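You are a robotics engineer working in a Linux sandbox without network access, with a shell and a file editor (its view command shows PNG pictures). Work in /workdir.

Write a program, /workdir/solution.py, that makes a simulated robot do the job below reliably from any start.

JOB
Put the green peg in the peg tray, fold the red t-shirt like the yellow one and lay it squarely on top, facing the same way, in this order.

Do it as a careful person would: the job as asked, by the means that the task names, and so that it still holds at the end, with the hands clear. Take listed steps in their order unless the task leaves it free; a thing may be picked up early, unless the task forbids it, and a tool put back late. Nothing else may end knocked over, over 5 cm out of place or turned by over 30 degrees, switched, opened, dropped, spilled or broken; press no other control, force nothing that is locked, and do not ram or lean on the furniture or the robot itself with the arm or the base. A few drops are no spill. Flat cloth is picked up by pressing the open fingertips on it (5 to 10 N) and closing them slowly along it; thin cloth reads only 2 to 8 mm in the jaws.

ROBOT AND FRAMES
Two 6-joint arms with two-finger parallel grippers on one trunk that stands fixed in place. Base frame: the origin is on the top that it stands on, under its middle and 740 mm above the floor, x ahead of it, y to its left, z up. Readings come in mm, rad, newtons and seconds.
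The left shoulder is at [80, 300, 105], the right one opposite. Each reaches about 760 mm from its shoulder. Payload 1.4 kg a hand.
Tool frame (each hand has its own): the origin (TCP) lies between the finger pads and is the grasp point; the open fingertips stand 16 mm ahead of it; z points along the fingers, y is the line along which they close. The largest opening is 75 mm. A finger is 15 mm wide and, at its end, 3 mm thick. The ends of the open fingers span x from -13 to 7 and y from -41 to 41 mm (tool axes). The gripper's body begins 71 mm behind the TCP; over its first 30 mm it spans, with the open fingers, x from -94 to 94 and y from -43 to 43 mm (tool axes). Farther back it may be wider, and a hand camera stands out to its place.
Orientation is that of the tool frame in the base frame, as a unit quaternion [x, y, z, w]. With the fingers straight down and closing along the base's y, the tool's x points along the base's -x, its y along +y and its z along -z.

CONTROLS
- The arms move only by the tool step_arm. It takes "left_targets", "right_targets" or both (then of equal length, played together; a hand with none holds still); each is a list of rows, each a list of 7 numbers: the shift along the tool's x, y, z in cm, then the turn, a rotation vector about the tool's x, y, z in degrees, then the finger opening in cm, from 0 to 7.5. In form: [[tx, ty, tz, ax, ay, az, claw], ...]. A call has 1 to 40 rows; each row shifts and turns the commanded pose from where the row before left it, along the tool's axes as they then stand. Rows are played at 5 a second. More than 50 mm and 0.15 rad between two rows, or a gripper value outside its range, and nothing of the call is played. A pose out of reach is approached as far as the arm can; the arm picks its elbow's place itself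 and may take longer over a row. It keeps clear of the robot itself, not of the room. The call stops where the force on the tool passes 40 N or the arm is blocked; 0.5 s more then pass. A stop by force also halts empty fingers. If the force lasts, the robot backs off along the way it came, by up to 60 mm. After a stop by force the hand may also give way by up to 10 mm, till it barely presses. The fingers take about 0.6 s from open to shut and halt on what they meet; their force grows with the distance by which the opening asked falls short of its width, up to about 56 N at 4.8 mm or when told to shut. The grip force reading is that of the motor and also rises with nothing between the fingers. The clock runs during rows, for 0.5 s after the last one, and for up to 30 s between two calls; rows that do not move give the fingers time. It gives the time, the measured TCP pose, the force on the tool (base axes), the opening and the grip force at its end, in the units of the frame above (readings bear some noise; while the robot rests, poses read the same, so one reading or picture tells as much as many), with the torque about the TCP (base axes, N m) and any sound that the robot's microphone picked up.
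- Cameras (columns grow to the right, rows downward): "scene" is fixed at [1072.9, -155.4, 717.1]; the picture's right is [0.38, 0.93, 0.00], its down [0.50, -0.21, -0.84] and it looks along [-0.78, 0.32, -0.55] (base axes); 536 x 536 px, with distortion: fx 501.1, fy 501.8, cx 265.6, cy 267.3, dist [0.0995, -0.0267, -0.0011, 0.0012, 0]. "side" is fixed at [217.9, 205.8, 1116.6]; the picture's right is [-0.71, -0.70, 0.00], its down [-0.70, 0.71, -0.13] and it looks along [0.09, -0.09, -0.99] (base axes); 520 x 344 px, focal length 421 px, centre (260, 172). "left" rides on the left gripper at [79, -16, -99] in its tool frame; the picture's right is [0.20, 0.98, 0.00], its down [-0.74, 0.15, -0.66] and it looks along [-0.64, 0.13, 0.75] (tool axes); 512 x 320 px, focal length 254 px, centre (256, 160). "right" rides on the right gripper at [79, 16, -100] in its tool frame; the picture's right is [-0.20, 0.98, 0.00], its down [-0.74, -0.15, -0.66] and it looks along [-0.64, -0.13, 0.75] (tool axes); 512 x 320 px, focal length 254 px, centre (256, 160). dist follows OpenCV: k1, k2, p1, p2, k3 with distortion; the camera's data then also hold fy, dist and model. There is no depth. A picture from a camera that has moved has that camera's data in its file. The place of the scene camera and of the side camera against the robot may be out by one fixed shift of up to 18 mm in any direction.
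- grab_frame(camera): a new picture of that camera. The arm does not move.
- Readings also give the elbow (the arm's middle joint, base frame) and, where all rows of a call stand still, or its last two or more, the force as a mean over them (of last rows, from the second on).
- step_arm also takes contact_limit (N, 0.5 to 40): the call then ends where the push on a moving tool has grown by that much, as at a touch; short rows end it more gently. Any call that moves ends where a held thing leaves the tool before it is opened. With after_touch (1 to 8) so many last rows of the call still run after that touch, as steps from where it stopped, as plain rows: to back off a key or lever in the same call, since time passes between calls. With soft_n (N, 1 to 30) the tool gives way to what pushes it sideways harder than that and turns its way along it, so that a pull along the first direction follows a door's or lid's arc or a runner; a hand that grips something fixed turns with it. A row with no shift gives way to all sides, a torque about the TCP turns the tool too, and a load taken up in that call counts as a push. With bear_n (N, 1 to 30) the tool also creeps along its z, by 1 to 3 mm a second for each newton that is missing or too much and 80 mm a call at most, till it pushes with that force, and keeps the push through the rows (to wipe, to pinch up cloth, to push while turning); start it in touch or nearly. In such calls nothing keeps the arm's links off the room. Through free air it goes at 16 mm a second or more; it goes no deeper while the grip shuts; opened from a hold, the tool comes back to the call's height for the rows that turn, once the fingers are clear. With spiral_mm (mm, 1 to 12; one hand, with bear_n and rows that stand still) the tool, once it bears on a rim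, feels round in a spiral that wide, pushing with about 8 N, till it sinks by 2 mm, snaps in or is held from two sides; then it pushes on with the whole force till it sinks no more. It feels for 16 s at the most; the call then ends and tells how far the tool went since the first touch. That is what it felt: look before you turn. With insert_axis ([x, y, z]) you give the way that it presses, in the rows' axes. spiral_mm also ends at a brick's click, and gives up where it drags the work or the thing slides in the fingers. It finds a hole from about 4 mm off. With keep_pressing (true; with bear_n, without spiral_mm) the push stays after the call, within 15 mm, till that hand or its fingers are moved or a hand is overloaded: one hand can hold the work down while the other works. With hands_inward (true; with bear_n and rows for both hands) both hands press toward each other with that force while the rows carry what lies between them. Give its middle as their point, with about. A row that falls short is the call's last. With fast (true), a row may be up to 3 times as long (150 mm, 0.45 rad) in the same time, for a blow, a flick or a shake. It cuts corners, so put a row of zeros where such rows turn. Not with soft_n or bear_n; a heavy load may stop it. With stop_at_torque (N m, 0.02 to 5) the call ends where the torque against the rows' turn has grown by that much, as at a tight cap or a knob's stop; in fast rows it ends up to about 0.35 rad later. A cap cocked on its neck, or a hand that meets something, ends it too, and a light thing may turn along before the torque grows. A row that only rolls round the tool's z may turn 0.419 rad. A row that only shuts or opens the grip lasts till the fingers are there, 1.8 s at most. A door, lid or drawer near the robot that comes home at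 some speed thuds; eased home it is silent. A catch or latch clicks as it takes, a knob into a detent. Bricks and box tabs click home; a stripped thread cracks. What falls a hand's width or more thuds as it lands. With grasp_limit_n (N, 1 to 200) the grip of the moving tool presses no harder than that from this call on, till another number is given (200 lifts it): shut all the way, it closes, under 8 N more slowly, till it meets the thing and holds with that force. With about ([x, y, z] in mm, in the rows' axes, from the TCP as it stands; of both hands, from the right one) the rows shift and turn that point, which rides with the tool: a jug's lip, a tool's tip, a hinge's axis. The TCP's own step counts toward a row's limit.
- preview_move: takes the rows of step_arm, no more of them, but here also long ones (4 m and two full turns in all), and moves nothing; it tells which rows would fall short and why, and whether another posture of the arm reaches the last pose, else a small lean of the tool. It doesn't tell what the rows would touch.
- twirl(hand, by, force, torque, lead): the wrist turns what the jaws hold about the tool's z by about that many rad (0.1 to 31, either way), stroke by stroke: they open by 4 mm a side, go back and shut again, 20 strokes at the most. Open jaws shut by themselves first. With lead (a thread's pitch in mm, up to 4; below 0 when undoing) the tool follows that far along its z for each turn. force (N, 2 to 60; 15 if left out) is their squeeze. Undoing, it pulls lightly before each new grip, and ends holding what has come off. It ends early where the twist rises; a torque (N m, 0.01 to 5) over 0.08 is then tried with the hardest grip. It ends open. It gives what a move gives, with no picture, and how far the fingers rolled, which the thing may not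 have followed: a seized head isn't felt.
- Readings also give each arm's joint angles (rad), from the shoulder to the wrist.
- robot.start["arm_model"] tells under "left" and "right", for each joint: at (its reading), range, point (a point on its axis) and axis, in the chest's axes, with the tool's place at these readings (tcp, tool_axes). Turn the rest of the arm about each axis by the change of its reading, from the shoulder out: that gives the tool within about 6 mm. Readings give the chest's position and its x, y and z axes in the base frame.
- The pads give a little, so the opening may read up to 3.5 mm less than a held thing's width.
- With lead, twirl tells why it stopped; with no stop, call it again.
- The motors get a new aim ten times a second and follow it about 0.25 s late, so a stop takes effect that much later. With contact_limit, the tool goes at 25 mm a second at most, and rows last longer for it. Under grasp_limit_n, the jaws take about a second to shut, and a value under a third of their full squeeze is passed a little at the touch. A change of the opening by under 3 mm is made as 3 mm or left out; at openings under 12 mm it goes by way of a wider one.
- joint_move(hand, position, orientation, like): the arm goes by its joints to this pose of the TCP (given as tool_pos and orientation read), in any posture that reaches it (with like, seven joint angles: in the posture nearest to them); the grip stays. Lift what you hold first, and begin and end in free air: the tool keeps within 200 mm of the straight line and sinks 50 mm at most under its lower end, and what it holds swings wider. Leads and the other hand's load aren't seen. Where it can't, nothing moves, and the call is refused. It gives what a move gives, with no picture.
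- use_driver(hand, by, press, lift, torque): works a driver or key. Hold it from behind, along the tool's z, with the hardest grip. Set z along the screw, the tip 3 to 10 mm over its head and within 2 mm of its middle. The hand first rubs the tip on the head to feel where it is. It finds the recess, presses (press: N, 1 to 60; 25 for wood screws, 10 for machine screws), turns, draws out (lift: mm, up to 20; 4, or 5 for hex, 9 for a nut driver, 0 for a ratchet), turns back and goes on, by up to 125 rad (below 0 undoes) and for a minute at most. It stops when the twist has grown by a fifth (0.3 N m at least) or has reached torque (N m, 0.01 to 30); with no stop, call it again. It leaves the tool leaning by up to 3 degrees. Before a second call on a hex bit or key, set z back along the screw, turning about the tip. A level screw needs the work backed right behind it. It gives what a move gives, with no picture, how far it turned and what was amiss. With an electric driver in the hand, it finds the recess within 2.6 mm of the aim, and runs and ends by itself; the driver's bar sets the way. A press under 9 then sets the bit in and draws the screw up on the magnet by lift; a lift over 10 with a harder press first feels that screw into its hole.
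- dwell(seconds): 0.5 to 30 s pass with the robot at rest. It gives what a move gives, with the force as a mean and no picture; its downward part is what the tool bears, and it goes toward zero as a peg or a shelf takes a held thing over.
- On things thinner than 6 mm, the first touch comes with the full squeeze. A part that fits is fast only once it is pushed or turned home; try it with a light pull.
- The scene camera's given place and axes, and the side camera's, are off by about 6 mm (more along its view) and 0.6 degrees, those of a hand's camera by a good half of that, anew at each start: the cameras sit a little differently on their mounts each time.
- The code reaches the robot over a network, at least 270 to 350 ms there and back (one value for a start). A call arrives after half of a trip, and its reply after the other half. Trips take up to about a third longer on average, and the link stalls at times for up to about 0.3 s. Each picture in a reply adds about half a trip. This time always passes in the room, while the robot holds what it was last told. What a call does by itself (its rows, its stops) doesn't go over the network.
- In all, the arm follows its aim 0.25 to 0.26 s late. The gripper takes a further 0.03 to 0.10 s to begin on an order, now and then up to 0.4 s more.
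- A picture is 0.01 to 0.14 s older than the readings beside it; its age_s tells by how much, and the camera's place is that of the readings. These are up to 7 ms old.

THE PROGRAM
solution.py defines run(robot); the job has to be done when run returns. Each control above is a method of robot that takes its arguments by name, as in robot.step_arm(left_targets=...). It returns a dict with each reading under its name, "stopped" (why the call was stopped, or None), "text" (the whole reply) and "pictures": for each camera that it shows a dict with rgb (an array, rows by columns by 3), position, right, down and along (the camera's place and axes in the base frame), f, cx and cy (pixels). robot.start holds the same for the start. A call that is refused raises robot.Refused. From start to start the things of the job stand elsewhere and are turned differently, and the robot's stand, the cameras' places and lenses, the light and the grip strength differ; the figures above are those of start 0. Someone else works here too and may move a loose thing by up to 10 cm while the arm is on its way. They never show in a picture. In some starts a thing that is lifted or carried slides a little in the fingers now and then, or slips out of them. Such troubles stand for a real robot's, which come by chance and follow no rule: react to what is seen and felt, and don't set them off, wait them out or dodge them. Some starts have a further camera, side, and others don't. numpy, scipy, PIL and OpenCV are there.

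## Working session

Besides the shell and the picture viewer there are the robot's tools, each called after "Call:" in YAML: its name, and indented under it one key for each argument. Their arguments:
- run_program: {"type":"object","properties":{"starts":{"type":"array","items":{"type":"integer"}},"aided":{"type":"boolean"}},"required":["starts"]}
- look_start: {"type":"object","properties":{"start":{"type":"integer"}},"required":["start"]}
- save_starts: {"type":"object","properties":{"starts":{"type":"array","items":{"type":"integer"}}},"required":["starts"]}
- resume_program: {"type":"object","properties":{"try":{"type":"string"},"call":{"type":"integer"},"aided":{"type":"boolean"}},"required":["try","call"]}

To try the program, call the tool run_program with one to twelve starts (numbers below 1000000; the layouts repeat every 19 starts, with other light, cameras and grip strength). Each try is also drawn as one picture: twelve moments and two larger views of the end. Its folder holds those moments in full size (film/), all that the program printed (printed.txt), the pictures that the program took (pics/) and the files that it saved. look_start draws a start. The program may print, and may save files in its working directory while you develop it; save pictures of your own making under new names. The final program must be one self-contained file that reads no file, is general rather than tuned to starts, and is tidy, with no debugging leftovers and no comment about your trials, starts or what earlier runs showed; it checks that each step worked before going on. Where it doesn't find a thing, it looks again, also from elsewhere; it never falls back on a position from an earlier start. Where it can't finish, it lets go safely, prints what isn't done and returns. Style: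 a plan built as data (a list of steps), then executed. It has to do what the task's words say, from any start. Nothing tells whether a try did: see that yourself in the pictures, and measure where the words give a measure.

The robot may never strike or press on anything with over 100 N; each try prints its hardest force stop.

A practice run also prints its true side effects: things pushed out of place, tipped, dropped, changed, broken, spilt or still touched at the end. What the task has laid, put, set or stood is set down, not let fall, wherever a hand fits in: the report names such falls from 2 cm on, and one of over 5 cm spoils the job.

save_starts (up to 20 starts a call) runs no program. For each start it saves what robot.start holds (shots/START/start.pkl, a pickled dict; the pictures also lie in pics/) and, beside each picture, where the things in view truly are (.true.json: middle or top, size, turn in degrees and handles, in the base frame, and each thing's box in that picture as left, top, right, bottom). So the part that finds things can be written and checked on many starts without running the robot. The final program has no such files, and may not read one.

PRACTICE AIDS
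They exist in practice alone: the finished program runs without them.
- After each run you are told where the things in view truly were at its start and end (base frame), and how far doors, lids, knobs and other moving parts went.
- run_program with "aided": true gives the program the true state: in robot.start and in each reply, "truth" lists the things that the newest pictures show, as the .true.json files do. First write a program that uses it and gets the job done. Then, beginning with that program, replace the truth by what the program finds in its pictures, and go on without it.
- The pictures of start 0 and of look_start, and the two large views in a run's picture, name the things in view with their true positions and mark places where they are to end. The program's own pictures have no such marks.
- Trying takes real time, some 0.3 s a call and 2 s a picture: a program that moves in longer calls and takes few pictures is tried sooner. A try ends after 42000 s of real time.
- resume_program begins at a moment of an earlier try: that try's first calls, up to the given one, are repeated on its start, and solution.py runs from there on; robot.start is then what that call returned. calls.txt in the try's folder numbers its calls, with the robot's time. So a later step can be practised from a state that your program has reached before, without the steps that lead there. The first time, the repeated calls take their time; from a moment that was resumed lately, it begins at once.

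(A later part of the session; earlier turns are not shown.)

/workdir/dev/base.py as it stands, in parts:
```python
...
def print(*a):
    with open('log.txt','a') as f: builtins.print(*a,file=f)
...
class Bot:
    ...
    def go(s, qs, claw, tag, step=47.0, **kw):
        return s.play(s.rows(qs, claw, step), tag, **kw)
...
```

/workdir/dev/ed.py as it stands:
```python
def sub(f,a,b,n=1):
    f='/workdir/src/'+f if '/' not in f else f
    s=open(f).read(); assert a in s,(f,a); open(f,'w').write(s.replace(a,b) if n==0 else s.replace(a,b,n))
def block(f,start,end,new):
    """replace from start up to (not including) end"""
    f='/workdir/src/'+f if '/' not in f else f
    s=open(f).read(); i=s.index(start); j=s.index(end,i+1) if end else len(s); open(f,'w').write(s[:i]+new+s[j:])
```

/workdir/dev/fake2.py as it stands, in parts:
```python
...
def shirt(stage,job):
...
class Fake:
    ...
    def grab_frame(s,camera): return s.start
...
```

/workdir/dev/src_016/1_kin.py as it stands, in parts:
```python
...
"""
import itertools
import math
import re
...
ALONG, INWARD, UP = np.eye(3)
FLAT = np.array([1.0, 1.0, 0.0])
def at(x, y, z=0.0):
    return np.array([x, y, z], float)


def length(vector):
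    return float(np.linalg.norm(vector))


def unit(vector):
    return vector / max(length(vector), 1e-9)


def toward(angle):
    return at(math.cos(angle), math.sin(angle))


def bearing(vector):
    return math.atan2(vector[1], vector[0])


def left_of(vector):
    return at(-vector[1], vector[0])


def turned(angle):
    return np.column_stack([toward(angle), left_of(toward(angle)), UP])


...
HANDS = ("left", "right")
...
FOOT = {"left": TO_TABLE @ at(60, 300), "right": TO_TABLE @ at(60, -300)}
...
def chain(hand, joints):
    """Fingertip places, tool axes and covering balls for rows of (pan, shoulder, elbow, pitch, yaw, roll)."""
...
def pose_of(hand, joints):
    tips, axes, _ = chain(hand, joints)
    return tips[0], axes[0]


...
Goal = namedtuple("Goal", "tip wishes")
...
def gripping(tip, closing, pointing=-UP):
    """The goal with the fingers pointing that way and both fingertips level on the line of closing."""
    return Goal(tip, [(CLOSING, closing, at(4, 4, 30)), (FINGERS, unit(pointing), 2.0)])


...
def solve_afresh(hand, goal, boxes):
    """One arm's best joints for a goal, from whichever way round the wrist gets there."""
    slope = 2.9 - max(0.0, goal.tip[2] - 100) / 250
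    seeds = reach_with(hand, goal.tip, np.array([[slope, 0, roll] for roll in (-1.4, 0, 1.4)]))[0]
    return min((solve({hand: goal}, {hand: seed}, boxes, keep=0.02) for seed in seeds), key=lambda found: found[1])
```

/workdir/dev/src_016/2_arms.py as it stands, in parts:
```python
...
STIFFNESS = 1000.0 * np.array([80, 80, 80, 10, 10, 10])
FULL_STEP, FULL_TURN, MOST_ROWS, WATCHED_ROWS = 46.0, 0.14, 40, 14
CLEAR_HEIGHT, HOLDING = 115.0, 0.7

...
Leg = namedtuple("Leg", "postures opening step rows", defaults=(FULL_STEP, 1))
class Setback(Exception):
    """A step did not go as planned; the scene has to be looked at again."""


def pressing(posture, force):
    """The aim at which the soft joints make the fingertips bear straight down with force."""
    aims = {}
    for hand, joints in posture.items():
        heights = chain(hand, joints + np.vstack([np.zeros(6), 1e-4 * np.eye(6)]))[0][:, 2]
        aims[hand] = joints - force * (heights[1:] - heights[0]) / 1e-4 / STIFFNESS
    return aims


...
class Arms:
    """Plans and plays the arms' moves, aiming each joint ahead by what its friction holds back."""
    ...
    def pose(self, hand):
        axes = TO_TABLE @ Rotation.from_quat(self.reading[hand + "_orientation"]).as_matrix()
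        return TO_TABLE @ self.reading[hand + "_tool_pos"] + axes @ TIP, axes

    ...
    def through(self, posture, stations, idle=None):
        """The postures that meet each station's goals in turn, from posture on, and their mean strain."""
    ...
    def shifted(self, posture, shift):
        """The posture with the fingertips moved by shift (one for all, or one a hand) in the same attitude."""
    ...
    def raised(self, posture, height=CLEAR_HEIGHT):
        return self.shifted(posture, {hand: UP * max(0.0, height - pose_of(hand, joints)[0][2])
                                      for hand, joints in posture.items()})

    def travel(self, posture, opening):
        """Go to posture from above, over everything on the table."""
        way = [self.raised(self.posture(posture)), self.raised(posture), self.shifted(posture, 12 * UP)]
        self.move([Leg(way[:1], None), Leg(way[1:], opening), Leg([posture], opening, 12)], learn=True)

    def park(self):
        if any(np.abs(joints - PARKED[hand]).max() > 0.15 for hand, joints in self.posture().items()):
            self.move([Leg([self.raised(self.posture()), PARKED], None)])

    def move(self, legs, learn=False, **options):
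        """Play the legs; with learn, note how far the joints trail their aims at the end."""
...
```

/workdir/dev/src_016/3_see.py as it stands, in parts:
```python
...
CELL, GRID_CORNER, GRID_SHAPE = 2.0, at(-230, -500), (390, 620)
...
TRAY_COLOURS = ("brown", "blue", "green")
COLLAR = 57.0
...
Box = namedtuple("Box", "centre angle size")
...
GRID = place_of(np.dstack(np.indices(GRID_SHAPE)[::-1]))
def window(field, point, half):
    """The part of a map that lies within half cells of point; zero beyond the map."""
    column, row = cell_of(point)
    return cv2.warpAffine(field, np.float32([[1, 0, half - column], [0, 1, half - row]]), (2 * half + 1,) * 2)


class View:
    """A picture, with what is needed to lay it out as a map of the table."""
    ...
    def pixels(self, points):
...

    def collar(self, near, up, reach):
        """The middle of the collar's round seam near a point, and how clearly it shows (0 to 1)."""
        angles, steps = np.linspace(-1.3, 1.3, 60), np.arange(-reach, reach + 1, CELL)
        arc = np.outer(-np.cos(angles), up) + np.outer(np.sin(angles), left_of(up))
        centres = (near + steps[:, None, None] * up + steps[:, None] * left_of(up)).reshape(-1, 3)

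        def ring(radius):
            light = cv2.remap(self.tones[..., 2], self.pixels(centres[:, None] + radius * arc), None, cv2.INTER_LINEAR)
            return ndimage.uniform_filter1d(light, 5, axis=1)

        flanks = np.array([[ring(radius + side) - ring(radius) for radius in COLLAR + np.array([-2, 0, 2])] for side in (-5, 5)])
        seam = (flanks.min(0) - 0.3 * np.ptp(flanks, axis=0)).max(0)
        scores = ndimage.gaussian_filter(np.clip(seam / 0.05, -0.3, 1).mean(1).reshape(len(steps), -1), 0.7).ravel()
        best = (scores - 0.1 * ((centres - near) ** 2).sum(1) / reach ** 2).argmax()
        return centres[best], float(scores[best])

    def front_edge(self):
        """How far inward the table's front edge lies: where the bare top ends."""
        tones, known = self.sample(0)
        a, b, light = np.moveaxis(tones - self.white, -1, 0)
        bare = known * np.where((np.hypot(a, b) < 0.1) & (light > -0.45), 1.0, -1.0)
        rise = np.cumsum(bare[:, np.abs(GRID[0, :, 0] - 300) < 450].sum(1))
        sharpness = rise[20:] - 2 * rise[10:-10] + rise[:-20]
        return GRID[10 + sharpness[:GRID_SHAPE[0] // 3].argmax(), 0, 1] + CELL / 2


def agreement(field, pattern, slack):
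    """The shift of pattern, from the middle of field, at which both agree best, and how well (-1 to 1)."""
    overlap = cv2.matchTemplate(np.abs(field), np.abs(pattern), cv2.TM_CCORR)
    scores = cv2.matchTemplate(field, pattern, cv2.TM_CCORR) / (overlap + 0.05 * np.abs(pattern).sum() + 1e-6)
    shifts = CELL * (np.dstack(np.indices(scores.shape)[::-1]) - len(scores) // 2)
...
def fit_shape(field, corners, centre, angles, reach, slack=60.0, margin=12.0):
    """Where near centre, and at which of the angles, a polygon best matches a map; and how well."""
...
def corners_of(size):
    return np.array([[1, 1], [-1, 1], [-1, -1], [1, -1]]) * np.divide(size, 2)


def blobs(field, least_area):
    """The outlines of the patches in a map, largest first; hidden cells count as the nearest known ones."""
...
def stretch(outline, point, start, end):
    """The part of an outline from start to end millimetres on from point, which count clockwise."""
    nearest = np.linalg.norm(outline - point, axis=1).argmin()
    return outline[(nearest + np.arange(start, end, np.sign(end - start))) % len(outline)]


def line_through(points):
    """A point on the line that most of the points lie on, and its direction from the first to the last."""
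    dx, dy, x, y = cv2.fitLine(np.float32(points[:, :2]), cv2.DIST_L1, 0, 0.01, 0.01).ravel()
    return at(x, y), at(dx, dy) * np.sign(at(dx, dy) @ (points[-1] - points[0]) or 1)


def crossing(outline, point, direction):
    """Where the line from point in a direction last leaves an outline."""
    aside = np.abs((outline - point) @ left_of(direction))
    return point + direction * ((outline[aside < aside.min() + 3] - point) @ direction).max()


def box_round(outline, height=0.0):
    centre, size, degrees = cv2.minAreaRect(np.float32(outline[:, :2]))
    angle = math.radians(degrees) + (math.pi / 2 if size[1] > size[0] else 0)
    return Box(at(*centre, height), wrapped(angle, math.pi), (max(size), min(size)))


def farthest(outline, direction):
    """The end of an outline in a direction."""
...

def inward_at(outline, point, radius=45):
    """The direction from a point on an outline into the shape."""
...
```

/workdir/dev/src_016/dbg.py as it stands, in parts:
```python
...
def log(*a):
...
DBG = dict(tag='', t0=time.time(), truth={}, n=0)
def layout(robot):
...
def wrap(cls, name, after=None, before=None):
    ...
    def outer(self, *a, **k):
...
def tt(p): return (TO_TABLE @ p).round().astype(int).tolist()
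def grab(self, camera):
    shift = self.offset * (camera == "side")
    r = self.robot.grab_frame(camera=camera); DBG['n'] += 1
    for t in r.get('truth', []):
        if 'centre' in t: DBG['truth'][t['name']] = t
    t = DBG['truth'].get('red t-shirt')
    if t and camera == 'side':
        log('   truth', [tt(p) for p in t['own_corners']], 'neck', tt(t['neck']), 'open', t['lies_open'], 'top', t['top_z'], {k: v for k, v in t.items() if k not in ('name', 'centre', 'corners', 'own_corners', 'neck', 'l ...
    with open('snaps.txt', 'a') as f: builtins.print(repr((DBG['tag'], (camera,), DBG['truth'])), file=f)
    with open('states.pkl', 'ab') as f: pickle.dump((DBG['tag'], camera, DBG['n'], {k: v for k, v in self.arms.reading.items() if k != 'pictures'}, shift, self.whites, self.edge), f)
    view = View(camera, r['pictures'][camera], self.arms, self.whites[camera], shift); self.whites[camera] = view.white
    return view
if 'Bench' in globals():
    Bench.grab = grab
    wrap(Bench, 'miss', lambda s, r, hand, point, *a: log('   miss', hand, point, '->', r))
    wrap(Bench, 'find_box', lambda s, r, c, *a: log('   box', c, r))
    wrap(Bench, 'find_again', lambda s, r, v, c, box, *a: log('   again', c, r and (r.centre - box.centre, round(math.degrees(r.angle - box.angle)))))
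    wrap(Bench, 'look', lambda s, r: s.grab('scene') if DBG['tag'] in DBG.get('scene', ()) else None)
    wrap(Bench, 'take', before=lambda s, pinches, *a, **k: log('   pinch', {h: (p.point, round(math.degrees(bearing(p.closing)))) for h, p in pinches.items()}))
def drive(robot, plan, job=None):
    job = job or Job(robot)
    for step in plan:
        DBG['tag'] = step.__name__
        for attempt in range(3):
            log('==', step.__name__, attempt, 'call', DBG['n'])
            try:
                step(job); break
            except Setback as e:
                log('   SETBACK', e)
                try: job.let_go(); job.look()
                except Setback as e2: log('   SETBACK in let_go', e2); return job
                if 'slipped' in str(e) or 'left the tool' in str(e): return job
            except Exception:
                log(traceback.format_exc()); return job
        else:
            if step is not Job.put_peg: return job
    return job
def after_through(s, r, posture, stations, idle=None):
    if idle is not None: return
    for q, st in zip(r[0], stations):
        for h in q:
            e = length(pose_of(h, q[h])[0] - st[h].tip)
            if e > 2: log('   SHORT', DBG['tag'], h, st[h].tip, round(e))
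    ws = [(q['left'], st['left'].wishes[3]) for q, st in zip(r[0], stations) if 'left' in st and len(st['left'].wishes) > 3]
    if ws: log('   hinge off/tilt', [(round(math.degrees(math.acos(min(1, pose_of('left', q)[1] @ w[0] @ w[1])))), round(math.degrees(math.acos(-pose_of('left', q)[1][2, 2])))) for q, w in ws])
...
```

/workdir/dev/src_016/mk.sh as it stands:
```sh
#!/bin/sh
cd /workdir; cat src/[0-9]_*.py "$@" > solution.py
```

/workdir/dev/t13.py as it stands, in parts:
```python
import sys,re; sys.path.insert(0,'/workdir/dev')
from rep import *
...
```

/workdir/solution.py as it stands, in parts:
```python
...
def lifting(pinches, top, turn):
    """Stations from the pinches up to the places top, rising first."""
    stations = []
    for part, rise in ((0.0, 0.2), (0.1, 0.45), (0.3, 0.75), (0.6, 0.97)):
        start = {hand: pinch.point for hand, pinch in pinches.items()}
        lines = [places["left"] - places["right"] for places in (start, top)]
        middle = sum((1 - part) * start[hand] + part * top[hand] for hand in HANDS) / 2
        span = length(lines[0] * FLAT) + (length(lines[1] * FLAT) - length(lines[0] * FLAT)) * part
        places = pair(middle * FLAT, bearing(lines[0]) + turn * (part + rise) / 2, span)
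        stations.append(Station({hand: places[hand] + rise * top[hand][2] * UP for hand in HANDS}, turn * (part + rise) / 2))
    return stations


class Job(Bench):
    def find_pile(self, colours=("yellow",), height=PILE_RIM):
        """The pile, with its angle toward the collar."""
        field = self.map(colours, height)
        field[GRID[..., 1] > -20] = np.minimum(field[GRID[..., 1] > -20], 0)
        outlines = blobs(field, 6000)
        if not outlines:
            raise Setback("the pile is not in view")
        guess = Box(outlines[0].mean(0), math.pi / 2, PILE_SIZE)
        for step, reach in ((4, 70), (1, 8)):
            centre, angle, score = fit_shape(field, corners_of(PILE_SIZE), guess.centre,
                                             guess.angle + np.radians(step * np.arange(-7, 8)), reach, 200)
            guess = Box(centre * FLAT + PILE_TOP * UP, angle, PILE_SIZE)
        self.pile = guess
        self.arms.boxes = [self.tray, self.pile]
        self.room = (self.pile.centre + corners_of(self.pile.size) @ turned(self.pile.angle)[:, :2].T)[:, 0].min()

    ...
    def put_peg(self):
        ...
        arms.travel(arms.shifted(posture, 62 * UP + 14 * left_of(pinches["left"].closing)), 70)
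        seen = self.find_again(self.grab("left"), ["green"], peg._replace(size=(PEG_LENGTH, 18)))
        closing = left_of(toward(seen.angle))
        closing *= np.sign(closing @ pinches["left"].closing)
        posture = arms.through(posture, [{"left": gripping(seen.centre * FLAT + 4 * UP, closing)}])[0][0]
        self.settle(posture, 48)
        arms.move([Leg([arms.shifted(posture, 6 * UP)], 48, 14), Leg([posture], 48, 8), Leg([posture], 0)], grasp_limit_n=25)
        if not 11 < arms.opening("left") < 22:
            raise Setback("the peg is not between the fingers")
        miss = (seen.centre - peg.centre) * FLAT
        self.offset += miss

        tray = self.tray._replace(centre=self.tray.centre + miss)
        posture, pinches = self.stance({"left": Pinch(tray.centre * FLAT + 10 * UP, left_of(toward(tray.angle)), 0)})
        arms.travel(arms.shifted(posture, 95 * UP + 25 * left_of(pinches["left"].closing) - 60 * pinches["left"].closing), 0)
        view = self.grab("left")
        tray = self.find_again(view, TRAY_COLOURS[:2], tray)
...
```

```bash
cd /workdir
python3 - <<'E'
import sys; sys.path.insert(0,'/workdir/dev')
from ed import *
sub('2_arms.py','''    """A step did not go as planned; the scene has to be looked at again."""
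''','''    """A step did not go as planned; the scene has to be looked at again."""


class Unseen(Setback):
    """A thing does not show in the pictures; it has to be looked for from other places."""
''')
sub('2_arms.py','''        heights = chain(hand, joints + np.vstack([np.zeros(6), 1e-4 * np.eye(6)]))[0][:, 2]
        aims[hand] = joints - force * (heights[1:] - heights[0]) / 1e-4 / STIFFNESS
''','''        heights = chain(hand, joints + np.vstack([np.zeros(6), 1e-4 * np.eye(6)]))[0][:, 2]
        levers = (heights[1:] - heights[0]) / 1e-4
        aims[hand] = joints - min(force, DEEPEST / (levers ** 2 / STIFFNESS).sum()) * levers / STIFFNESS
''')
sub('2_arms.py','CLEAR_HEIGHT, HOLDING = 115.0, 0.7','CLEAR_HEIGHT, DEEPEST, HOLDING, FIRM = 115.0, 46.0, 0.7, 1.8')
block('3_see.py','    def collar(self','    def front_edge','''    def collar(self, near, up, reach):
        """The middle of the collar's round seam near a point, and how clearly it shows (0 to 1)."""
        angles, steps = np.linspace(-1.3, 1.3, 60), np.arange(-reach, reach + 1, CELL)
        arc = np.outer(-np.cos(angles), up) + np.outer(np.sin(angles), left_of(up))
        centres = (near + steps[:, None, None] * up + steps[:, None] * left_of(up)).reshape(-1, 3)
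        light = cv2.GaussianBlur(self.tones[..., 2], (0, 0), 0.7 * self.picture["f"] / length(near - self.position))

        def ring(image, radius):
            values = cv2.remap(image, self.pixels(centres[:, None] + radius * arc), None, cv2.INTER_LINEAR)
            return ndimage.uniform_filter1d(values, 5, axis=1)

        flanks = np.array([[ring(light, radius + side) - ring(light, radius) for radius in COLLAR + np.array([-2, 0, 2])]
                           for side in (-5, 5)])
        seam = np.clip((flanks.min(0) - 0.3 * np.ptp(flanks, axis=0)).max(0) / 0.05, -0.3, 1) * ring(self.clear, COLLAR)
        scores = ndimage.gaussian_filter(seam.mean(1).reshape(len(steps), -1), 0.7).ravel()
        best = (scores - 0.1 * ((centres - near) ** 2).sum(1) / reach ** 2).argmax()
        return centres[best], float(scores[best])

    def rim(self, colour, height, point, outward):
        """How far beyond point, going outward, a patch of colour ends."""
        steps = np.arange(-70.0, 71.0)
        band = point + steps[:, None, None] * outward + np.arange(-24.0, 25.0, 2)[:, None] * left_of(outward)
        cells = np.float32((band - GRID_CORNER)[..., :2] / CELL)
        profile = cv2.remap(self.map([colour], height), cells, None, cv2.INTER_LINEAR).mean(1)
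        drops = np.correlate(profile, np.sign(np.arange(8, -9, -1)) / 16, "valid")
        if drops.max() < 0.6:
            raise Setback("the edge of the %s thing is not where it was" % colour)
        return steps[8 + drops.argmax()]

''')
E
cat > src/4_work.py <<'E'


# ------------------------------------------------------------------------- looking and taking

HOVER, PRESS = 42.0, 5.0
LOOKOUTS = (-0.6, -1.4, -2.0)

# Where the fingers go down: their middle, the line along which they close, their opening, how far the hand moves
# while they close, so that one finger can stay where it is, the way they should point, and the tool axes found for it.
Pinch = namedtuple("Pinch", "point closing opening sweep pointing axes", defaults=(np.zeros(3), -UP, None))

# A place for each hand, with the turn since the pinch and the way the fingers point.  With a hinge, the hand may
# only swing about that line of the cloth.
Station = namedtuple("Station", "places turn pointing hinge", defaults=(0.0, -UP, None))


def attitude(closing, pointing):
    tilt = np.cross(-UP, unit(pointing))
    upright = np.column_stack([left_of(closing), closing, -UP])
    return Rotation.from_rotvec(unit(tilt) * math.asin(min(1.0, length(tilt)))).as_matrix() @ upright


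def goal_at(station, hand, pinch, miss):
    turn = turned(station.turn)
    wishes = list(zip(np.eye(3), attitude(turn @ pinch.closing, station.pointing).T, (1, 1, 1.5)))
    if station.hinge is not None:
        wishes.append((station.hinge @ pinch.axes, turn @ station.hinge, 3))
    return Goal(station.places[hand] + miss, wishes)


class Bench:
    """The robot at its table: looks at it, and takes hold of things where the hand cameras see them.

    The overview is the picture of a fixed camera.  A hand's miss is what has to be added to a place in the overview
    for that hand to get there.
    """

    def __init__(self, robot):
        self.robot, self.arms = robot, Arms(robot)
        self.whites = {camera: View(camera, picture, self.arms).white
                       for camera, picture in robot.start["pictures"].items()}
        self.fixed = [camera for camera in ("side", "scene") if camera in self.whites]
        self.offset, self.views, self.edge = np.zeros(3), [], None
        self.misses = {hand: np.zeros(3) for hand in HANDS}
        self.pinches, self.posture, self.pending, self.taken, self.least = {}, {}, [], None, FIRM

    def grab(self, camera):
        picture = self.robot.grab_frame(camera=camera)["pictures"][camera]
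        view = View(camera, picture, self.arms, self.whites[camera], self.offset * (camera == self.fixed[0]))
        self.whites[camera] = view.white
        return view

    def look(self, all_round=False):
        """Take a new overview with the arms out of the way; all round, other pictures fill in what it does not show."""
        arms, others = self.arms, []
        arms.park()
        for angle in LOOKOUTS if all_round else ():
            goal = gripping(FOOT["left"] + 270 * toward(angle) + 220 * UP, left_of(toward(angle)))
            arms.travel(solve_afresh("left", goal, arms.boxes)[0], 0)
            others.append(self.grab("left"))
        arms.park()
        self.views = [self.grab(camera) for camera in self.fixed[:1 + all_round]] + others
        self.edge = self.views[0].front_edge()

    def map(self, colours, height, views=None):
        """The map from the first of the views that sees each cell; without views, of what lies on the table."""
        field = np.zeros(GRID_SHAPE, np.float32)
        for view in views or self.views:
            field = np.where(field == 0, view.map(colours, height), field)
        return np.where(GRID[..., 1] < self.edge - (35 if views else 0), np.float32(0 if views else -1), field)

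    def find_box(self, colours, height, sizes):
        """The patch of these colours whose length and width lie within sizes."""
        for views in [self.views] + [[view] for view in self.views[1:]]:
            field = self.map(colours, height, views) * (GRID[..., 1] > self.edge)
            for outline in blobs(field, 0.5 * sizes[0][0] * sizes[1][0]):
                box = box_round(outline, height)
                if all(low <= side <= high for side, (low, high) in zip(box.size, sizes)):
                    angles = box.angle + np.radians(np.arange(-6, 7, 1.5))
                    return Box(*fit_shape(field, corners_of(box.size), box.centre, angles, 10)[:2], box.size)
        raise Unseen("nothing %s of the right size is in view" % colours[0])

    def find_again(self, view, colours, box, slack=25.0):
        """The box as a hand camera sees it from close by."""
        centre, angle, score = fit_shape(self.map(colours, box.centre[2], [view]), corners_of(box.size), box.centre,
                                         box.angle + np.radians(np.arange(-12, 13, 2)), 50, slack)
        if score < 0.5:
            raise Setback("the %s thing is not where it was" % colours[0])
        return Box(centre, angle, box.size)

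    def cloth(self, height=3.0):
        outlines = blobs(self.map(["red"], height), 8000)
        if not outlines:
            raise Unseen("the red t-shirt is not in view")
        return outlines[0]

    def miss(self, hand, view, point, height):
        """How far from its place in the overview the hand's camera sees the cloth around point."""
        half, reach = 70, 22
        known = CELL * np.round(self.misses[hand] / CELL)
        seen = window(self.map(["red"], height, [view]), point + known, half)
        spread = cv2.getGaussianKernel(2 * half + 1, 50 / CELL)
        shift, score = agreement(window(self.map(["red"], height, self.views[:1]), point, half + reach),
                                 np.float32(seen * (spread @ spread.T)), 18.0)
        if score < 0.6:
            raise Setback("the cloth is not where it was")
        ray = point - view.position
        doubt = 1 / (1 + (1.3 * ray[2] / length(ray * FLAT)) ** 4)
        return known - shift + doubt * (shift @ unit(ray * FLAT)) * unit(ray * FLAT)

    def stance(self, pinches, route=()):
        """The posture for the pinches, and the pinches with the hands the way round that also suits the route."""
        arms, options, best = self.arms, [], None
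        for hand, pinch in pinches.items():
            goals = [gripping(pinch.point, side * pinch.closing, pinch.pointing) for side in (1, -1)]
            options.append([(hand, goal, solve_afresh(hand, goal, arms.boxes)[0][hand]) for goal in goals])
        stations = [station for leg in route for station in leg.postures][1::2]
        for choice in itertools.product(*options):
            goals = {hand: goal for hand, goal, _ in choice}
            posture = arms.through({hand: joints for hand, _, joints in choice}, [goals])[0][0]
            (posture,), cost = arms.through(posture, [goals])
            chosen = {hand: pinch._replace(closing=goals[hand].wishes[0][1], axes=pose_of(hand, posture[hand])[1])
                      for hand, pinch in pinches.items()}
            cost = 3 * cost + 0.1 * sum(joints[5] ** 2 for joints in posture.values())
            if stations and (best is None or cost < best[0]):
                cost += 2 * arms.through(posture, [{hand: goal_at(one, hand, pinch, 0) for hand, pinch in chosen.items()}
                                                   for one in stations])[1]
            if best is None or cost < best[0]:
                best = cost, posture, chosen
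        return best[1:]

    def line_up(self, posture, height, aside=None):
        """Hover over the pinches, or aside from them, and find each hand's miss there.  Returns the hands' views."""
        arms, opening = self.arms, max(pinch.opening for pinch in self.pinches.values())
        arms.travel(arms.shifted(posture, {hand: self.misses[hand] + HOVER * UP + (aside or {}).get(hand, 0)
                                           for hand in posture}), opening)
        views = {hand: self.grab(hand) for hand in posture}
        self.misses.update({hand: self.miss(hand, view, self.pinches[hand].point, height) for hand, view in views.items()})
        return views

    def settle(self, posture, opening):
        """Bring the fingertips to just over the posture, correcting for where the joints come to rest."""
        arms = self.arms
        for height in (30, 20):
            arms.move([Leg([arms.shifted(posture, height * UP)], opening, 12)], learn=True)
            if all(length((arms.pose(hand)[0] - pose_of(hand, joints)[0]) * FLAT) < 3 for hand, joints in posture.items()):
                break

    def pinch(self, posture):
        """Press the open fingertips on the cloth and close them along it.  A slight hold will do only at a second go."""
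        arms, opening = self.arms, max(pinch.opening for pinch in self.pinches.values())
        posture = arms.shifted(posture, self.misses)
        closed = arms.shifted(posture, {hand: pinch.sweep for hand, pinch in self.pinches.items()})
        self.settle(posture, opening)
        arms.move([Leg([arms.shifted(posture, 8 * UP)], opening, 14), Leg([posture], opening, 9),
                   Leg([pressing(posture, PRESS)], opening, 16), Leg([pressing(arms.shifted(closed, -5 * UP), PRESS)], 0, rows=4)])
        if min(map(arms.opening, self.pinches)) < self.least:
            self.least = HOLDING
            raise Setback("the fingers caught too little cloth")
        self.least, self.posture, self.taken = FIRM, closed, arms.shifted(closed, 15 * UP)
        self.pending = [Leg([arms.shifted(closed, 10 * UP)], 0)]

    def take(self, pinches, route, height=3.0):
        """Pinch the cloth so that it can be led along the route."""
        posture, self.pinches = self.stance(pinches, route)
        self.line_up(posture, height)
        self.pinch(posture)

    def lead(self, route):
        """Take the hands along the route's stations."""
        legs, self.pending = self.pending, []
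        for leg in route:
            stations = [{hand: goal_at(station, hand, pinch, self.misses[hand]) for hand, pinch in self.pinches.items()}
                        for station in leg.postures]
            legs.append(leg._replace(postures=self.arms.through(self.posture, stations)[0]))
            self.posture = legs[-1].postures[-1]
        self.arms.move(legs, most=WATCHED_ROWS)
        if route[-1].opening == 0 and min(map(self.arms.opening, self.pinches)) < HOLDING:
            raise Setback("the cloth slipped from the fingers")

    def release(self, last, opening, brush=np.zeros(3)):
        """Open the fingers at the last station, moving along brush, and lift them away."""
        middle, self.taken = sum(last.places.values()) / len(last.places), None

        def moved(shift, apart=0):
            return [last._replace(places={hand: place + shift + unit(place - middle) * max(0, apart - length(place - middle))
                                          for hand, place in last.places.items()})]

        try:
            self.lead([Leg(moved(0.4 * brush + UP), opening, rows=2), Leg(moved(brush + 14 * UP), opening, 25),
                       Leg(moved(1.2 * brush + 45 * UP) + moved(1.3 * brush + 100 * UP, 120), opening)])
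        except Setback:
            self.let_go()

    def let_go(self):
        """Open the hands and lift them clear.  What they hold up in the air is first set down where it was taken."""
        arms, taken, self.taken = self.arms, self.taken, None
        tips = [arms.pose(hand)[0] for hand in taken or () if arms.opening(hand) > HOLDING]
        if any(tip[2] > 90 or tip[1] < self.edge + 30 for tip in tips):
            with contextlib.suppress(Setback):
                arms.travel(taken, None)
        posture = arms.posture()
        arms.move([Leg([arms.shifted(posture, 2 * UP)], 40, rows=3), Leg([arms.raised(posture)], 40, 30)], grasp_limit_n=200)
E
cat > src/5_job.py <<'E'


# ----------------------------------------------------------------------------------- the job

VAR = dict(bspan=290, twice=0, length=219, line=74, apex=157, high=168, skew=8, end=68, taut=8, inset=34, gap=6, drift=6)

PEG_LENGTH, PEG_TOP, TRAY_TOP, PILE_TOP, PACKET_TOP = 100.0, 16.0, 30.0, 42.0, 64.0
PILE_SIZE = (216.0, 176.0)
FOLDED = np.array([[-108, -88], [92, -88], [108, -48], [100, 0], [108, 48], [92, 88], [-108, 88]], float)

# How the spread t-shirt lies: its outline, the direction from hem to collar, the nearer neck point, and its length.
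Lie = namedtuple("Lie", "outline up neck length")


def pair(middle, angle, span):
    return {"left": middle + toward(angle) * span / 2, "right": middle - toward(angle) * span / 2}


def lifting(pinches, top, turn):
    """Stations from the pinches up to the places top, rising first."""
    stations = []
    for part, rise in ((0.0, 0.2), (0.1, 0.45), (0.3, 0.75), (0.6, 0.97)):
        start = {hand: pinch.point for hand, pinch in pinches.items()}
        lines = [places["left"] - places["right"] for places in (start, top)]
        middle = sum((1 - part) * start[hand] + part * top[hand] for hand in HANDS) / 2
        span = length(lines[0] * FLAT) + (length(lines[1] * FLAT) - length(lines[0] * FLAT)) * part
        places = pair(middle * FLAT, bearing(lines[0]) + turn * (part + rise) / 2, span)
        stations.append(Station({hand: places[hand] + rise * top[hand][2] * UP for hand in HANDS}, turn * (part + rise) / 2))
    return stations


class Job(Bench):
    """The steps of the job, each with the check that tells from the overview whether it is done."""

    def __init__(self, robot):
        super().__init__(robot)
        self.tray = self.pile = self.home = self.middle = None
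        self.spreads, self.pile_moved, self.laid = 0, False, False

    # The peg

    def peg_in_tray(self):
        self.tray = self.find_box(TRAY_COLOURS, TRAY_TOP, ((125, 185), (65, 115)))
        self.find_pile()
        green = (GRID[self.map(["green"], PEG_TOP) > 0] - self.tray.centre) @ turned(self.tray.angle)
        return (np.abs(green[:, :2]) < np.divide(self.tray.size, 2)).all(1).sum() * CELL ** 2 > 500

    def take_peg(self):
        """Take the peg by its middle.  Returns the hand's miss there."""
        arms = self.arms
        peg = self.find_box(["green"], PEG_TOP - 4, ((75, 135), (8, 34)))
        posture, pinches = self.stance({"left": Pinch(peg.centre * FLAT + 4 * UP, left_of(toward(peg.angle)), 0)})
        arms.travel(arms.shifted(posture, 62 * UP + 14 * left_of(pinches["left"].closing)), 70)
        seen = peg._replace(size=(PEG_LENGTH, 18))
        for glance in range(3):
            last, seen = seen, self.find_again(self.grab("left"), ["green"], seen)
            if glance and length(seen.centre - last.centre) < 9:
                break
            closing = left_of(toward(seen.angle))
            closing *= np.sign(closing @ pinches["left"].closing)
            posture = arms.through(posture, [{"left": gripping(seen.centre * FLAT + 4 * UP, closing)}])[0][0]
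            self.settle(posture, 52)
        arms.move([Leg([arms.shifted(posture, 6 * UP)], 52, 14), Leg([posture], 52, 8), Leg([posture], 0)], grasp_limit_n=25)
        if not 11 < arms.opening("left") < 22:
            raise Setback("the peg is not between the fingers")
        self.taken = posture
        return np.clip((seen.centre - peg.centre) * FLAT, -25, 25)

    def put_peg(self):
        arms, miss = self.arms, self.take_peg()
        tray = self.tray._replace(centre=self.tray.centre + miss / 2)
        posture, pinches = self.stance({"left": Pinch(tray.centre * FLAT + 10 * UP, left_of(toward(tray.angle)), 0)})
        closing = pinches["left"].closing
        arms.travel(arms.shifted(posture, 95 * UP + 25 * left_of(closing) - 60 * closing), 0)
        if arms.opening("left") < 11:
            raise Setback("the peg slipped from the fingers")
        view = self.grab("left")
        tray = self.find_again(view, TRAY_COLOURS[:2], tray)
        closing = left_of(toward(tray.angle)) * np.sign(left_of(toward(tray.angle)) @ closing)
        other = GRID[(view.map(["blue"], 18) > 0) & (np.linalg.norm(GRID - tray.centre * FLAT, axis=2) < 70)]
        aside = -13 * np.sign((other.mean(0) - tray.centre) @ closing) if len(other) > 30 else 0
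        tip = arms.pose("left")[0]
        ahead = (GRID[view.map(["green"], tip[2] + 10) > 0] - tip) @ left_of(closing)
        slid = np.clip(np.percentile(ahead, 99.5) - PEG_LENGTH / 2, -30, 30) if len(ahead) > 20 else 0
        place = tray.centre * FLAT + aside * closing - slid * left_of(closing) + 10 * UP
        posture = arms.through(posture, [{"left": gripping(place, closing)}])[0][0]
        arms.move([Leg([arms.shifted(posture, 60 * UP)], 0, 25)])
        self.settle(arms.shifted(posture, 8 * UP), 0)
        arms.move([Leg([arms.shifted(posture, 6 * UP)], 0, 14), Leg([posture], 0, 8), Leg([posture], 27),
                   Leg([arms.shifted(posture, 50 * UP)], 27, 20)], grasp_limit_n=200)
        self.offset, self.taken = self.offset + np.clip(0.6 * miss + 0.4 * (tray.centre - self.tray.centre), -25, 25), None

    # The pile

    def find_folded(self, colour, height):
        """The folded t-shirt of that colour, with its angle toward the collar."""
        field = self.map([colour], height)
        field[GRID[..., 1] > -20] = np.minimum(field[GRID[..., 1] > -20], 0)
        outlines = blobs(field, 6000)
        if not outlines or (field > 0).sum() * CELL ** 2 < 12000:
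            raise Unseen("the pile is not in view")
        centre, angle = outlines[0].mean(0), math.pi / 2
        for step, reach in ((4, 70), (1, 8)):
            centre, angle, _ = fit_shape(field, FOLDED, centre, angle + np.radians(step * np.arange(-7, 8)), reach, 200)
        return Box(centre * FLAT + height * UP, angle, PILE_SIZE)

    def find_pile(self):
        self.pile = self.find_folded("red", PACKET_TOP) if self.laid else self.find_folded("yellow", PILE_TOP - 3)
        self.arms.boxes = [self.tray, self.pile]
        if not self.pile_moved:
            self.home = self.pile

    def room(self):
        """How far along the table is free up to the pile."""
        return (self.pile.centre + corners_of(self.pile.size) @ turned(self.pile.angle)[:, :2].T)[:, 0].min() - 5

    def touch(self, spot, force):
        """Set the left fingertips down on a spot with force.  Returns their posture and their line of closing."""
        arms = self.arms
        posture, spots = self.stance({"left": spot})
        arms.travel(arms.shifted(posture, 45 * UP), spot.opening)
        arms.move([Leg([arms.shifted(posture, 14 * UP)], None, 16), Leg([posture], None, 7),
                   Leg([pressing(posture, force)], None, 9)])
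        return posture, spots["left"].closing

    def draw_pile(self, goal, force=8.0):
        """Slide the pile to goal under the closed fingertips."""
        arms, way, self.pile_moved = self.arms, unit((goal - self.pile.centre) * FLAT), True
        lead = 20 * way + 4 * left_of(way) + PILE_TOP * UP
        start, end = self.pile.centre * FLAT + lead, goal * FLAT + lead + 2.5 * force * way
        posture, closing = self.touch(Pinch(start, left_of(unit(((start + end) / 2 - FOOT["left"]) * FLAT)), 0), force)
        postures = arms.through(posture, [{"left": gripping(place, closing)} for place in np.linspace(start, end, 6)])[0]
        arms.move([Leg([pressing(one, force) for one in postures], 0, 14)], most=2 * WATCHED_ROWS)
        arms.move([Leg([arms.shifted(arms.posture(["left"]), 25 * UP)], 0, 14), Leg([arms.raised(postures[-1], 130)], 0)])

    def push_pile(self, rest):
        """Push the pile on by its lowest t-shirt, keeping the open fingertips just clear of the table."""
        arms, way = self.arms, toward(np.clip(bearing(rest), -0.25, 0.25))
        arms.boxes, start, pointing = [self.tray], self.pile.centre * FLAT - 135 * way, -UP + 0.55 * way
        posture, closing = self.touch(Pinch(start, left_of(way), 72, pointing=pointing), 4)
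        level = aim = arms.pose("left")[0][2] + VAR["gap"]
        for ahead in np.linspace(0, rest @ way + 44, math.ceil(rest @ way / 42) + 2):
            posture = arms.through(posture, [{"left": gripping(start + ahead * way + aim * UP, closing, pointing)}])[0][0]
            arms.move([Leg([posture], 72, 14)])
            aim -= np.clip(0.9 * (arms.pose("left")[0][2] - level), -8, 8) * (ahead > 0)
        posture = arms.shifted(arms.posture(["left"]), 6 * UP - 28 * way)
        arms.move([Leg([posture], 72, 14), Leg([arms.raised(posture, 130)], 72)])

    def has_room(self):
        self.find_pile()
        return self.room() > 470

    def make_room(self):
        self.draw_pile(self.pile.centre + (530 - self.room()) * ALONG)

    def near_place(self):
        """Where both hands reach the pile, next to the t-shirt."""
        return at(np.clip(np.percentile(self.cloth()[:, 0], 97) + 112, 395, 425), self.edge + 160)

    def pile_is_near(self):
        self.find_pile()
        return (np.abs(self.pile.centre - self.near_place())[:2] < (24, 30)).all()

    def fetch_pile(self):
        self.draw_pile(self.near_place())

    def pile_is_home(self):
        self.find_pile()
        rest = (self.home.centre - self.pile.centre) * FLAT
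        return rest[0] < 25 and length(rest) < 45

    def return_pile(self):
        rest = (self.home.centre - self.pile.centre) * FLAT
        if not self.laid:
            self.draw_pile(self.home.centre)
        elif rest[0] > 10:
            self.push_pile(rest)

    # The t-shirt

    def heap_is_open(self):
        return cv2.contourArea(np.float32(self.cloth()[:, :2])) > 68000

    def open_heap(self):
        """Lift the heap by its far ends, let it hang past the table's edge and draw it back over that edge."""
        outline, edge = self.cloth(14), self.edge
        gaps = np.linalg.norm(outline[::2, None] - outline[::2], axis=2)
        ends = sorted(outline[::2][list(np.unravel_index(gaps.argmax(), gaps.shape))], key=lambda end: end @ at(1, 1))
        ends = [farthest(outline, end - other) for end, other in (ends, ends[::-1])]
        line = unit(ends[1] - ends[0])
        pinches = {"right": Pinch(ends[0] + 15 * line + UP, line, 55), "left": Pinch(ends[1] - 19 * line + UP, left_of(line), 55)}
        span, middle, last = gaps.max() + 22, np.clip(self.room() - 280, 200, 230), min(edge + 305, -50)
        way = [(edge - 75, 315, 0), (edge - 75, 185, 0), (edge - 20, 75, 0), (edge + 80, 38, 0), (edge + 180, 36, 0.04),
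               (last - 37, 30, 0.14), (last, 10, 0.2)]
        stations = [Station(pair(at(middle, inward, up), angle, span - 2 * index), angle - bearing(line))
                    for index, (inward, up, angle) in enumerate(way)]
        route = [Leg(lifting(pinches, stations[0].places, -bearing(line)) + stations, 0)]
        self.take(pinches, route, 14)
        self.lead(route)
        self.release(stations[-1], 50)

    def lie(self):
        outline = self.cloth()
        corner = farthest(outline, at(-1, -0.8))
        seam, along_seam = line_through(stretch(outline, corner, -40, -190))
        hem, along_hem = line_through(stretch(outline, corner, 40, 190))
        up = unit(along_seam - left_of(along_hem))
        neck = farthest(outline[np.abs((outline - seam) @ left_of(up) - 110) < 40], up)
        return Lie(outline, up, neck, abs((neck - hem) @ left_of(along_hem)))

    def lies_spread(self):
        return self.spreads > VAR["twice"] and self.lie().length > (372 if self.spreads < 3 else 335)

    def spread(self):
        """Hang the t-shirt from a hem corner and the sleeve on its side, and draw it face up over the table's edge."""
        outline, edge = self.cloth(), self.edge
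        sleeve = farthest(outline[outline[:, 0] > outline[:, 0].mean()], at(0.5, 1))
        hem = farthest(outline, at(-1, 0.9)) if self.spreads else farthest(outline[outline[:, 1] < edge + 180], at(1, -0.35))
        line = unit(sleeve - hem)
        if hem[1] < edge + 10:
            hem = hem + line * (edge + 10 - hem[1]) / line[1]
        inside = left_of(line) * np.sign(left_of(line) @ (outline.mean(0) - hem))
        pinches = {"right": Pinch(hem + 20 * inside + 28 * line + 3 * UP, line, 46, 23 * line),
                   "left": Pinch(sleeve + 20 * inward_at(outline, sleeve) + 2 * UP, left_of(line), 46)}
        span = max(length(pinches["right"].point + 23 * line - pinches["left"].point) - 5, VAR["bspan"] * (self.spreads >= VAR["twice"]))
        rise, last, start = 50, min(edge + 305, -45), np.clip(self.room() - 420, 100, 130)
        way = [(edge - 70, 310, 0, rise), (edge - 70, 180, 0, rise), (edge - 25, 70, 0.45 * rise, 0.8 * rise),
               (edge + 70, 38, 0.85 * rise, 0.45 * rise), (edge + 190, 36, rise, 15), (last - 35, 30, rise, 5), (last, 10, rise, 0)]
        stations = []
        for inward, up, ahead, above in way:
            ahead = min(ahead, 0.5 * (start + span - 245) - 72 - inward)
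            along = math.sqrt(span ** 2 - ahead ** 2 - above ** 2)
            stations.append(Station({"right": at(start, inward, up), "left": at(start + along, inward + ahead, up + above)},
                                    math.atan2(ahead, along) - bearing(line)))
        route = [Leg(lifting(pinches, stations[0].places, -bearing(line)) + stations, 0)]
        self.take(pinches, route)
        self.spreads += 1
        self.lead(route)
        self.release(stations[-1], 46)

    def lies_halved(self):
        return self.middle is not None and 190 < np.ptp(np.percentile(self.cloth(8)[:, 0], (2, 98))) < 285

    def fold_in_half(self):
        """Lift the t-shirt by the line across its middle and lay it down with the hem half underneath."""
        if self.middle is not None and not self.lies_spread():
            raise Setback("the t-shirt lies neither spread nor halved")
        (outline, up, neck, _), edge = self.lie(), self.edge
        across, middle = left_of(up), neck - VAR["length"] * up
        right, left = (crossing(outline, middle, side * across) - 22 * side * across for side in (-1, 1))
        right += across * max(0, edge + 26 - right[1])
        left = right + across * min(np.clip((neck - right) @ across - 178 - edge, 185, 250), length(left - right))
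        pinches = {"left": Pinch(left + 3 * UP, up, 42), "right": Pinch(right + 3 * UP, up, 42)}
        span, start = length(left - right) + 2, (left + right) / 2
        end = at(100, min(-104 - span / 2, edge + 165))
        top = end + 210 * ALONG
        lift = [Station(pair((1 - part) * start + part * top + height * UP, bearing(across) - part * bearing(up), span),
                        -part * bearing(up), hinge=across) for part, height in ((0, 50), (0.05, 120), (0.3, 200), (0.7, 250), (1, 245))]
        way = [(215, 212, 0.24), (185, 190, 0.48), (135, 152, 0.6), (75, 100, 0.6), (28, 45, 0.6), (0, 20, 0.6)]
        laying = [Station(pair(end + ahead * ALONG + height * UP, math.pi / 2, span), -bearing(up), -UP + lean * ALONG, across)
                  for ahead, height, lean in way]
        self.take(pinches, [Leg(lift + laying, 0)])
        self.middle = end + 100 * ALONG + ((neck - start) @ across + 48) * INWARD
        self.lead([Leg(lift, 0, 40)])
        self.lead([Leg(laying, 0, 32)])
        self.release(laying[-1], 30, -26 * ALONG)

    def misses_at_pile(self, ending, collar):
        """Hover in the ending posture and find from the pile's nearest edges how far each hand misses there."""
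        arms, pile, outward, misses = self.arms, self.pile, -left_of(collar), {}
        arms.travel(arms.shifted(ending, 32 * UP - 22 * collar), 0)
        corner = pile.centre + (pile.size[1] * outward - pile.size[0] * collar) / 2
        for hand, joints in ending.items():
            view, spot = self.grab(hand), corner + collar * ((pose_of(hand, joints)[0] - corner) @ collar + 10)
            misses[hand] = outward * view.rim("yellow", pile.centre[2], spot, outward)
            if hand == "right":
                misses[hand] -= collar * view.rim("yellow", pile.centre[2], corner + misses[hand] - 36 * outward, -collar)
        arms.park()
        return misses

    def lies_on_pile(self):
        if not self.laid:
            return False
        local = (self.cloth(PACKET_TOP) - self.pile.centre) @ turned(self.pile.angle)
        ends = np.percentile(local[:, :2], (4, 96), axis=0) * [[-1], [1]]
        return np.abs(ends - np.divide(self.pile.size, 2)).max() < 25

    def lay_on_pile(self):
        """Lift the halved t-shirt by one side fold.  Draw its other side onto the pile and lay the middle back over it."""
        if self.laid or not self.lies_halved():
            raise Setback("the t-shirt lies neither halved on the table nor squarely on the pile")
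        outline, pile = self.cloth(8), self.pile
        fold, side = line_through(stretch(outline, crossing(outline, self.middle, -ALONG), -100, 60))
        up = -left_of(side)
        expected = self.middle + (VAR["length"] - (self.middle - fold) @ up) * up + 8 * UP
        neck, clarity = self.views[0].collar(expected, up, 36)
        neck = neck if clarity > 0.2 else expected
        foot, span = fold + side * ((neck - fold) @ side - VAR["line"]) + 17 * up, 141
        pinches = {"right": Pinch(foot + 4 * UP, side, 50), "left": Pinch(foot + span * up + 4 * UP, side, 50)}
        collar, turn = toward(pile.angle), pile.angle - bearing(up)
        across, start = left_of(collar), foot + span / 2 * up
        taut = span + VAR["taut"]
        centre = pile.centre * FLAT + collar * (taut / 2 + VAR["inset"] - pile.size[0] / 2 - ((neck - fold) @ up - 218) / 2)

        def station(beyond, height, lead=0.0):
            places = pair(centre + beyond * across + (PILE_TOP + height) * UP + lead * VAR["drift"] * collar, pile.angle, taut)
            places["right"] += lead * VAR["skew"] * (across + UP)
            return Station(places, turn, hinge=up)

        apex, high = VAR["apex"], VAR["high"]
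        inward = [station(*one) for one in ((-95, 330), (-50, 290), (25, 225, 0.5), (85, 212, 1), (apex - 13, high + 22, 1), (apex, high, 1))]
        outward = [station(*one) for one in ((apex - 51, high - 5, 1), (apex - 115, 103, 0.7), (4, 54, 0.3), (-42, 42), (-VAR["end"], 24))]
        top = sum(inward[0].places.values()) / 2
        lift = [Station(pair((1 - part) * start + part * top * FLAT + back * side + rise * top[2] * UP, bearing(up) + swing * turn, span + 4),
                        swing * turn, hinge=up)
                for part, back, rise, swing in ((0, 5, 0.15, 0), (0, 25, 0.4, 0), (0.1, 60, 0.7, 0.05), (0.4, 50, 0.95, 0.35), (0.7, 25, 1, 0.7))]
        stations = lift + inward + outward
        posture, self.pinches = self.stance(pinches, [Leg(stations, 0)])
        goals = [{hand: goal_at(one, hand, pinch, 0) for hand, pinch in self.pinches.items()} for one in stations]
        there = self.misses_at_pile(self.arms.through(posture, goals)[0][-1], collar)

        view = self.line_up(posture, 6, {"left": 50 * side + 18 * up + 22 * UP})["left"]
        seen, clarity = view.collar(neck + self.misses["left"], up, 30)
        if clarity > 0.25:
            off = side * ((seen - neck - self.misses["left"]) @ side)
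            self.misses = {"left": self.misses["left"] + off, "right": self.misses["right"] + off / 2}
        self.pinch(posture)
        self.lead([Leg(lift[:3], 0, 40)])
        self.misses = there
        self.lead([Leg(lift[3:] + inward[:1], 0, 40)])
        self.lead([Leg(inward[1:], 0, 30)])
        self.lead([Leg(outward, 0, 28)])
        self.laid = True
        self.release(outward[-1], 32, -26 * across)


# ---------------------------------------------------------------------------------- the plan

# A step: what it achieves, how, how to tell that it is done, and the earlier step without which it is left out.
Step = namedtuple("Step", "words act done needs", defaults=(None,))
TRIES = 5

PLAN = [
    Step("put the green peg in the tray", Job.put_peg, Job.peg_in_tray),
    Step("make room for the red t-shirt", Job.make_room, Job.has_room),
    Step("open the heap", Job.open_heap, Job.heap_is_open),
    Step("spread the t-shirt face up", Job.spread, Job.lies_spread, Job.open_heap),
    Step("fold it in half", Job.fold_in_half, Job.lies_halved, Job.spread),
    Step("bring the pile within reach of both hands", Job.fetch_pile, Job.pile_is_near, Job.fold_in_half),
    Step("fold its sides and lay it squarely on the pile", Job.lay_on_pile, Job.lies_on_pile, Job.fetch_pile),
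    Step("put the pile back in its place", Job.return_pile, Job.pile_is_home),
]


def work_at(job, step):
    """Work at a step until it is seen to be done.  Returns what stood in its way, or None."""
    trouble, fresh = None, bool(job.views)
    for tries_left in range(TRIES, -1, -1):
        try:
            if trouble:
                job.let_go()
            if trouble or not fresh:
                job.look(isinstance(trouble, Unseen))
            trouble, fresh = None, False
            if step.done(job):
                return None
            if tries_left:
                step.act(job)
        except (Setback, ValueError, IndexError, AttributeError, cv2.error) as error:
            trouble = error
    return trouble or "it did not come out right"


def execute(job):
    undone = {}
    for step in PLAN:
        trouble = "an earlier step failed" if step.needs in undone else work_at(job, step)
        if trouble:
            undone[step.act] = "Not done: %s (%s)." % (step.words, trouble)
    print("\n".join(undone.values()) or "Done.")
E
python3 - <<'E'
import sys; sys.path.insert(0,'/workdir/dev')
from ed import *
sub('1_kin.py','import itertools\n','import contextlib\nimport itertools\n')
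block('dbg.py','def grab(self','def after_through','''def grab(self, camera):
    shift = self.offset * (camera == self.fixed[0])
    r = self.robot.grab_frame(camera=camera); DBG['n'] += 1
    for t in r.get('truth', []):
        if 'centre' in t: DBG['truth'][t['name']] = t
    t = DBG['truth'].get('red t-shirt')
    if t and camera == self.fixed[0]:
        log('   truth', [tt(p) for p in t['own_corners']], 'neck', tt(t['neck']), 'open', t['lies_open'], 'top', t['top_z'])
    with open('snaps.txt', 'a') as f: builtins.print(repr((DBG['tag'], (camera,), DBG['truth'])), file=f)
    with open('states.pkl', 'ab') as f: pickle.dump((DBG['tag'], camera, DBG['n'], {k: v for k, v in self.arms.reading.items() if k != 'pictures'}, shift, self.whites, self.edge), f)
    view = View(camera, r['pictures'][camera], self.arms, self.whites[camera], shift); self.whites[camera] = view.white
    return view
Bench.grab = grab
wrap(Bench, 'miss', lambda s, r, hand, view, point, *a: log('   miss', hand, point, '->', r))
wrap(Bench, 'find_box', lambda s, r, c, *a: log('   box', c, r))
wrap(Bench, 'find_again', lambda s, r, v, c, box, *a: log('   again', c, r and (r.centre - box.centre, round(math.degrees(r.angle - box.angle)))))
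wrap(Bench, 'look', lambda s, r, *a: s.grab('scene') if DBG['tag'] in DBG.get('scene', ()) else None)
wrap(Bench, 'pinch', lambda s, r, *a: log('   pinched', [s.arms.opening(h) for h in s.pinches]), lambda s, *a: log('   pinch', {h: (p.point, round(math.degrees(bearing(p.closing)))) for h, p in s.pinches.items()}, 'misses', s.misses))
wrap(Job, 'find_pile', lambda s, r: s.pile and log('   pile', s.pile.centre, round(math.degrees(s.pile.angle)), 'true', [(tt(DBG['truth'][n]['centre']), DBG['truth'][n]['yaw'] + 45) for n in ('folded yellow t-shirt', 'folded blue t-shirt') if n in DBG['truth']]))
wrap(View, 'collar', lambda s, r, near, *a: log('   collar', near, '->', r))
wrap(Job, 'lie', lambda s, r: r and log('   lie', round(r.length), round(math.degrees(bearing(r.up))), r.neck))
wrap(Job, 'misses_at_pile', lambda s, r, *a: log('   there', r))
def logged(step):
    def guard(f, what):
        def inner(job):
            DBG['tag'] = step.act.__name__
            if what == 'act': log('==', DBG['tag'], 'call', DBG['n'])
            try: r = f(job)
            except Setback as e: log('   SETBACK', what, e); raise
            except Exception: log('   SETBACK', traceback.format_exc()); raise
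            if what == 'done': log('   done?', DBG['tag'], r)
            return r
        return inner
    return guard(step.act, 'act'), guard(step.done, 'done')
_new = {step.act: logged(step) for step in PLAN}
PLAN = [Step(s.words, *_new[s.act], s.needs and _new[s.needs][0]) for s in PLAN]
DBG['tag'] = 'put_peg'
''')
E
cat > dev/r17.py <<'E'
def run(robot):
    n=layout(robot)
    VAR.update({0:dict(bspan=285),1:dict(bspan=305),2:dict(bspan=295,twice=1)}[n%3])
    DBG['scene']=('lay_on_pile','return_pile')
    log('VARIANT',n,VAR); execute(Job(robot))
E
src/mk.sh src/dbg.py dev/r17.py; python3 -c "import ast;ast.parse(open('/workdir/solution.py').read())"
```

```text
(no output)
```

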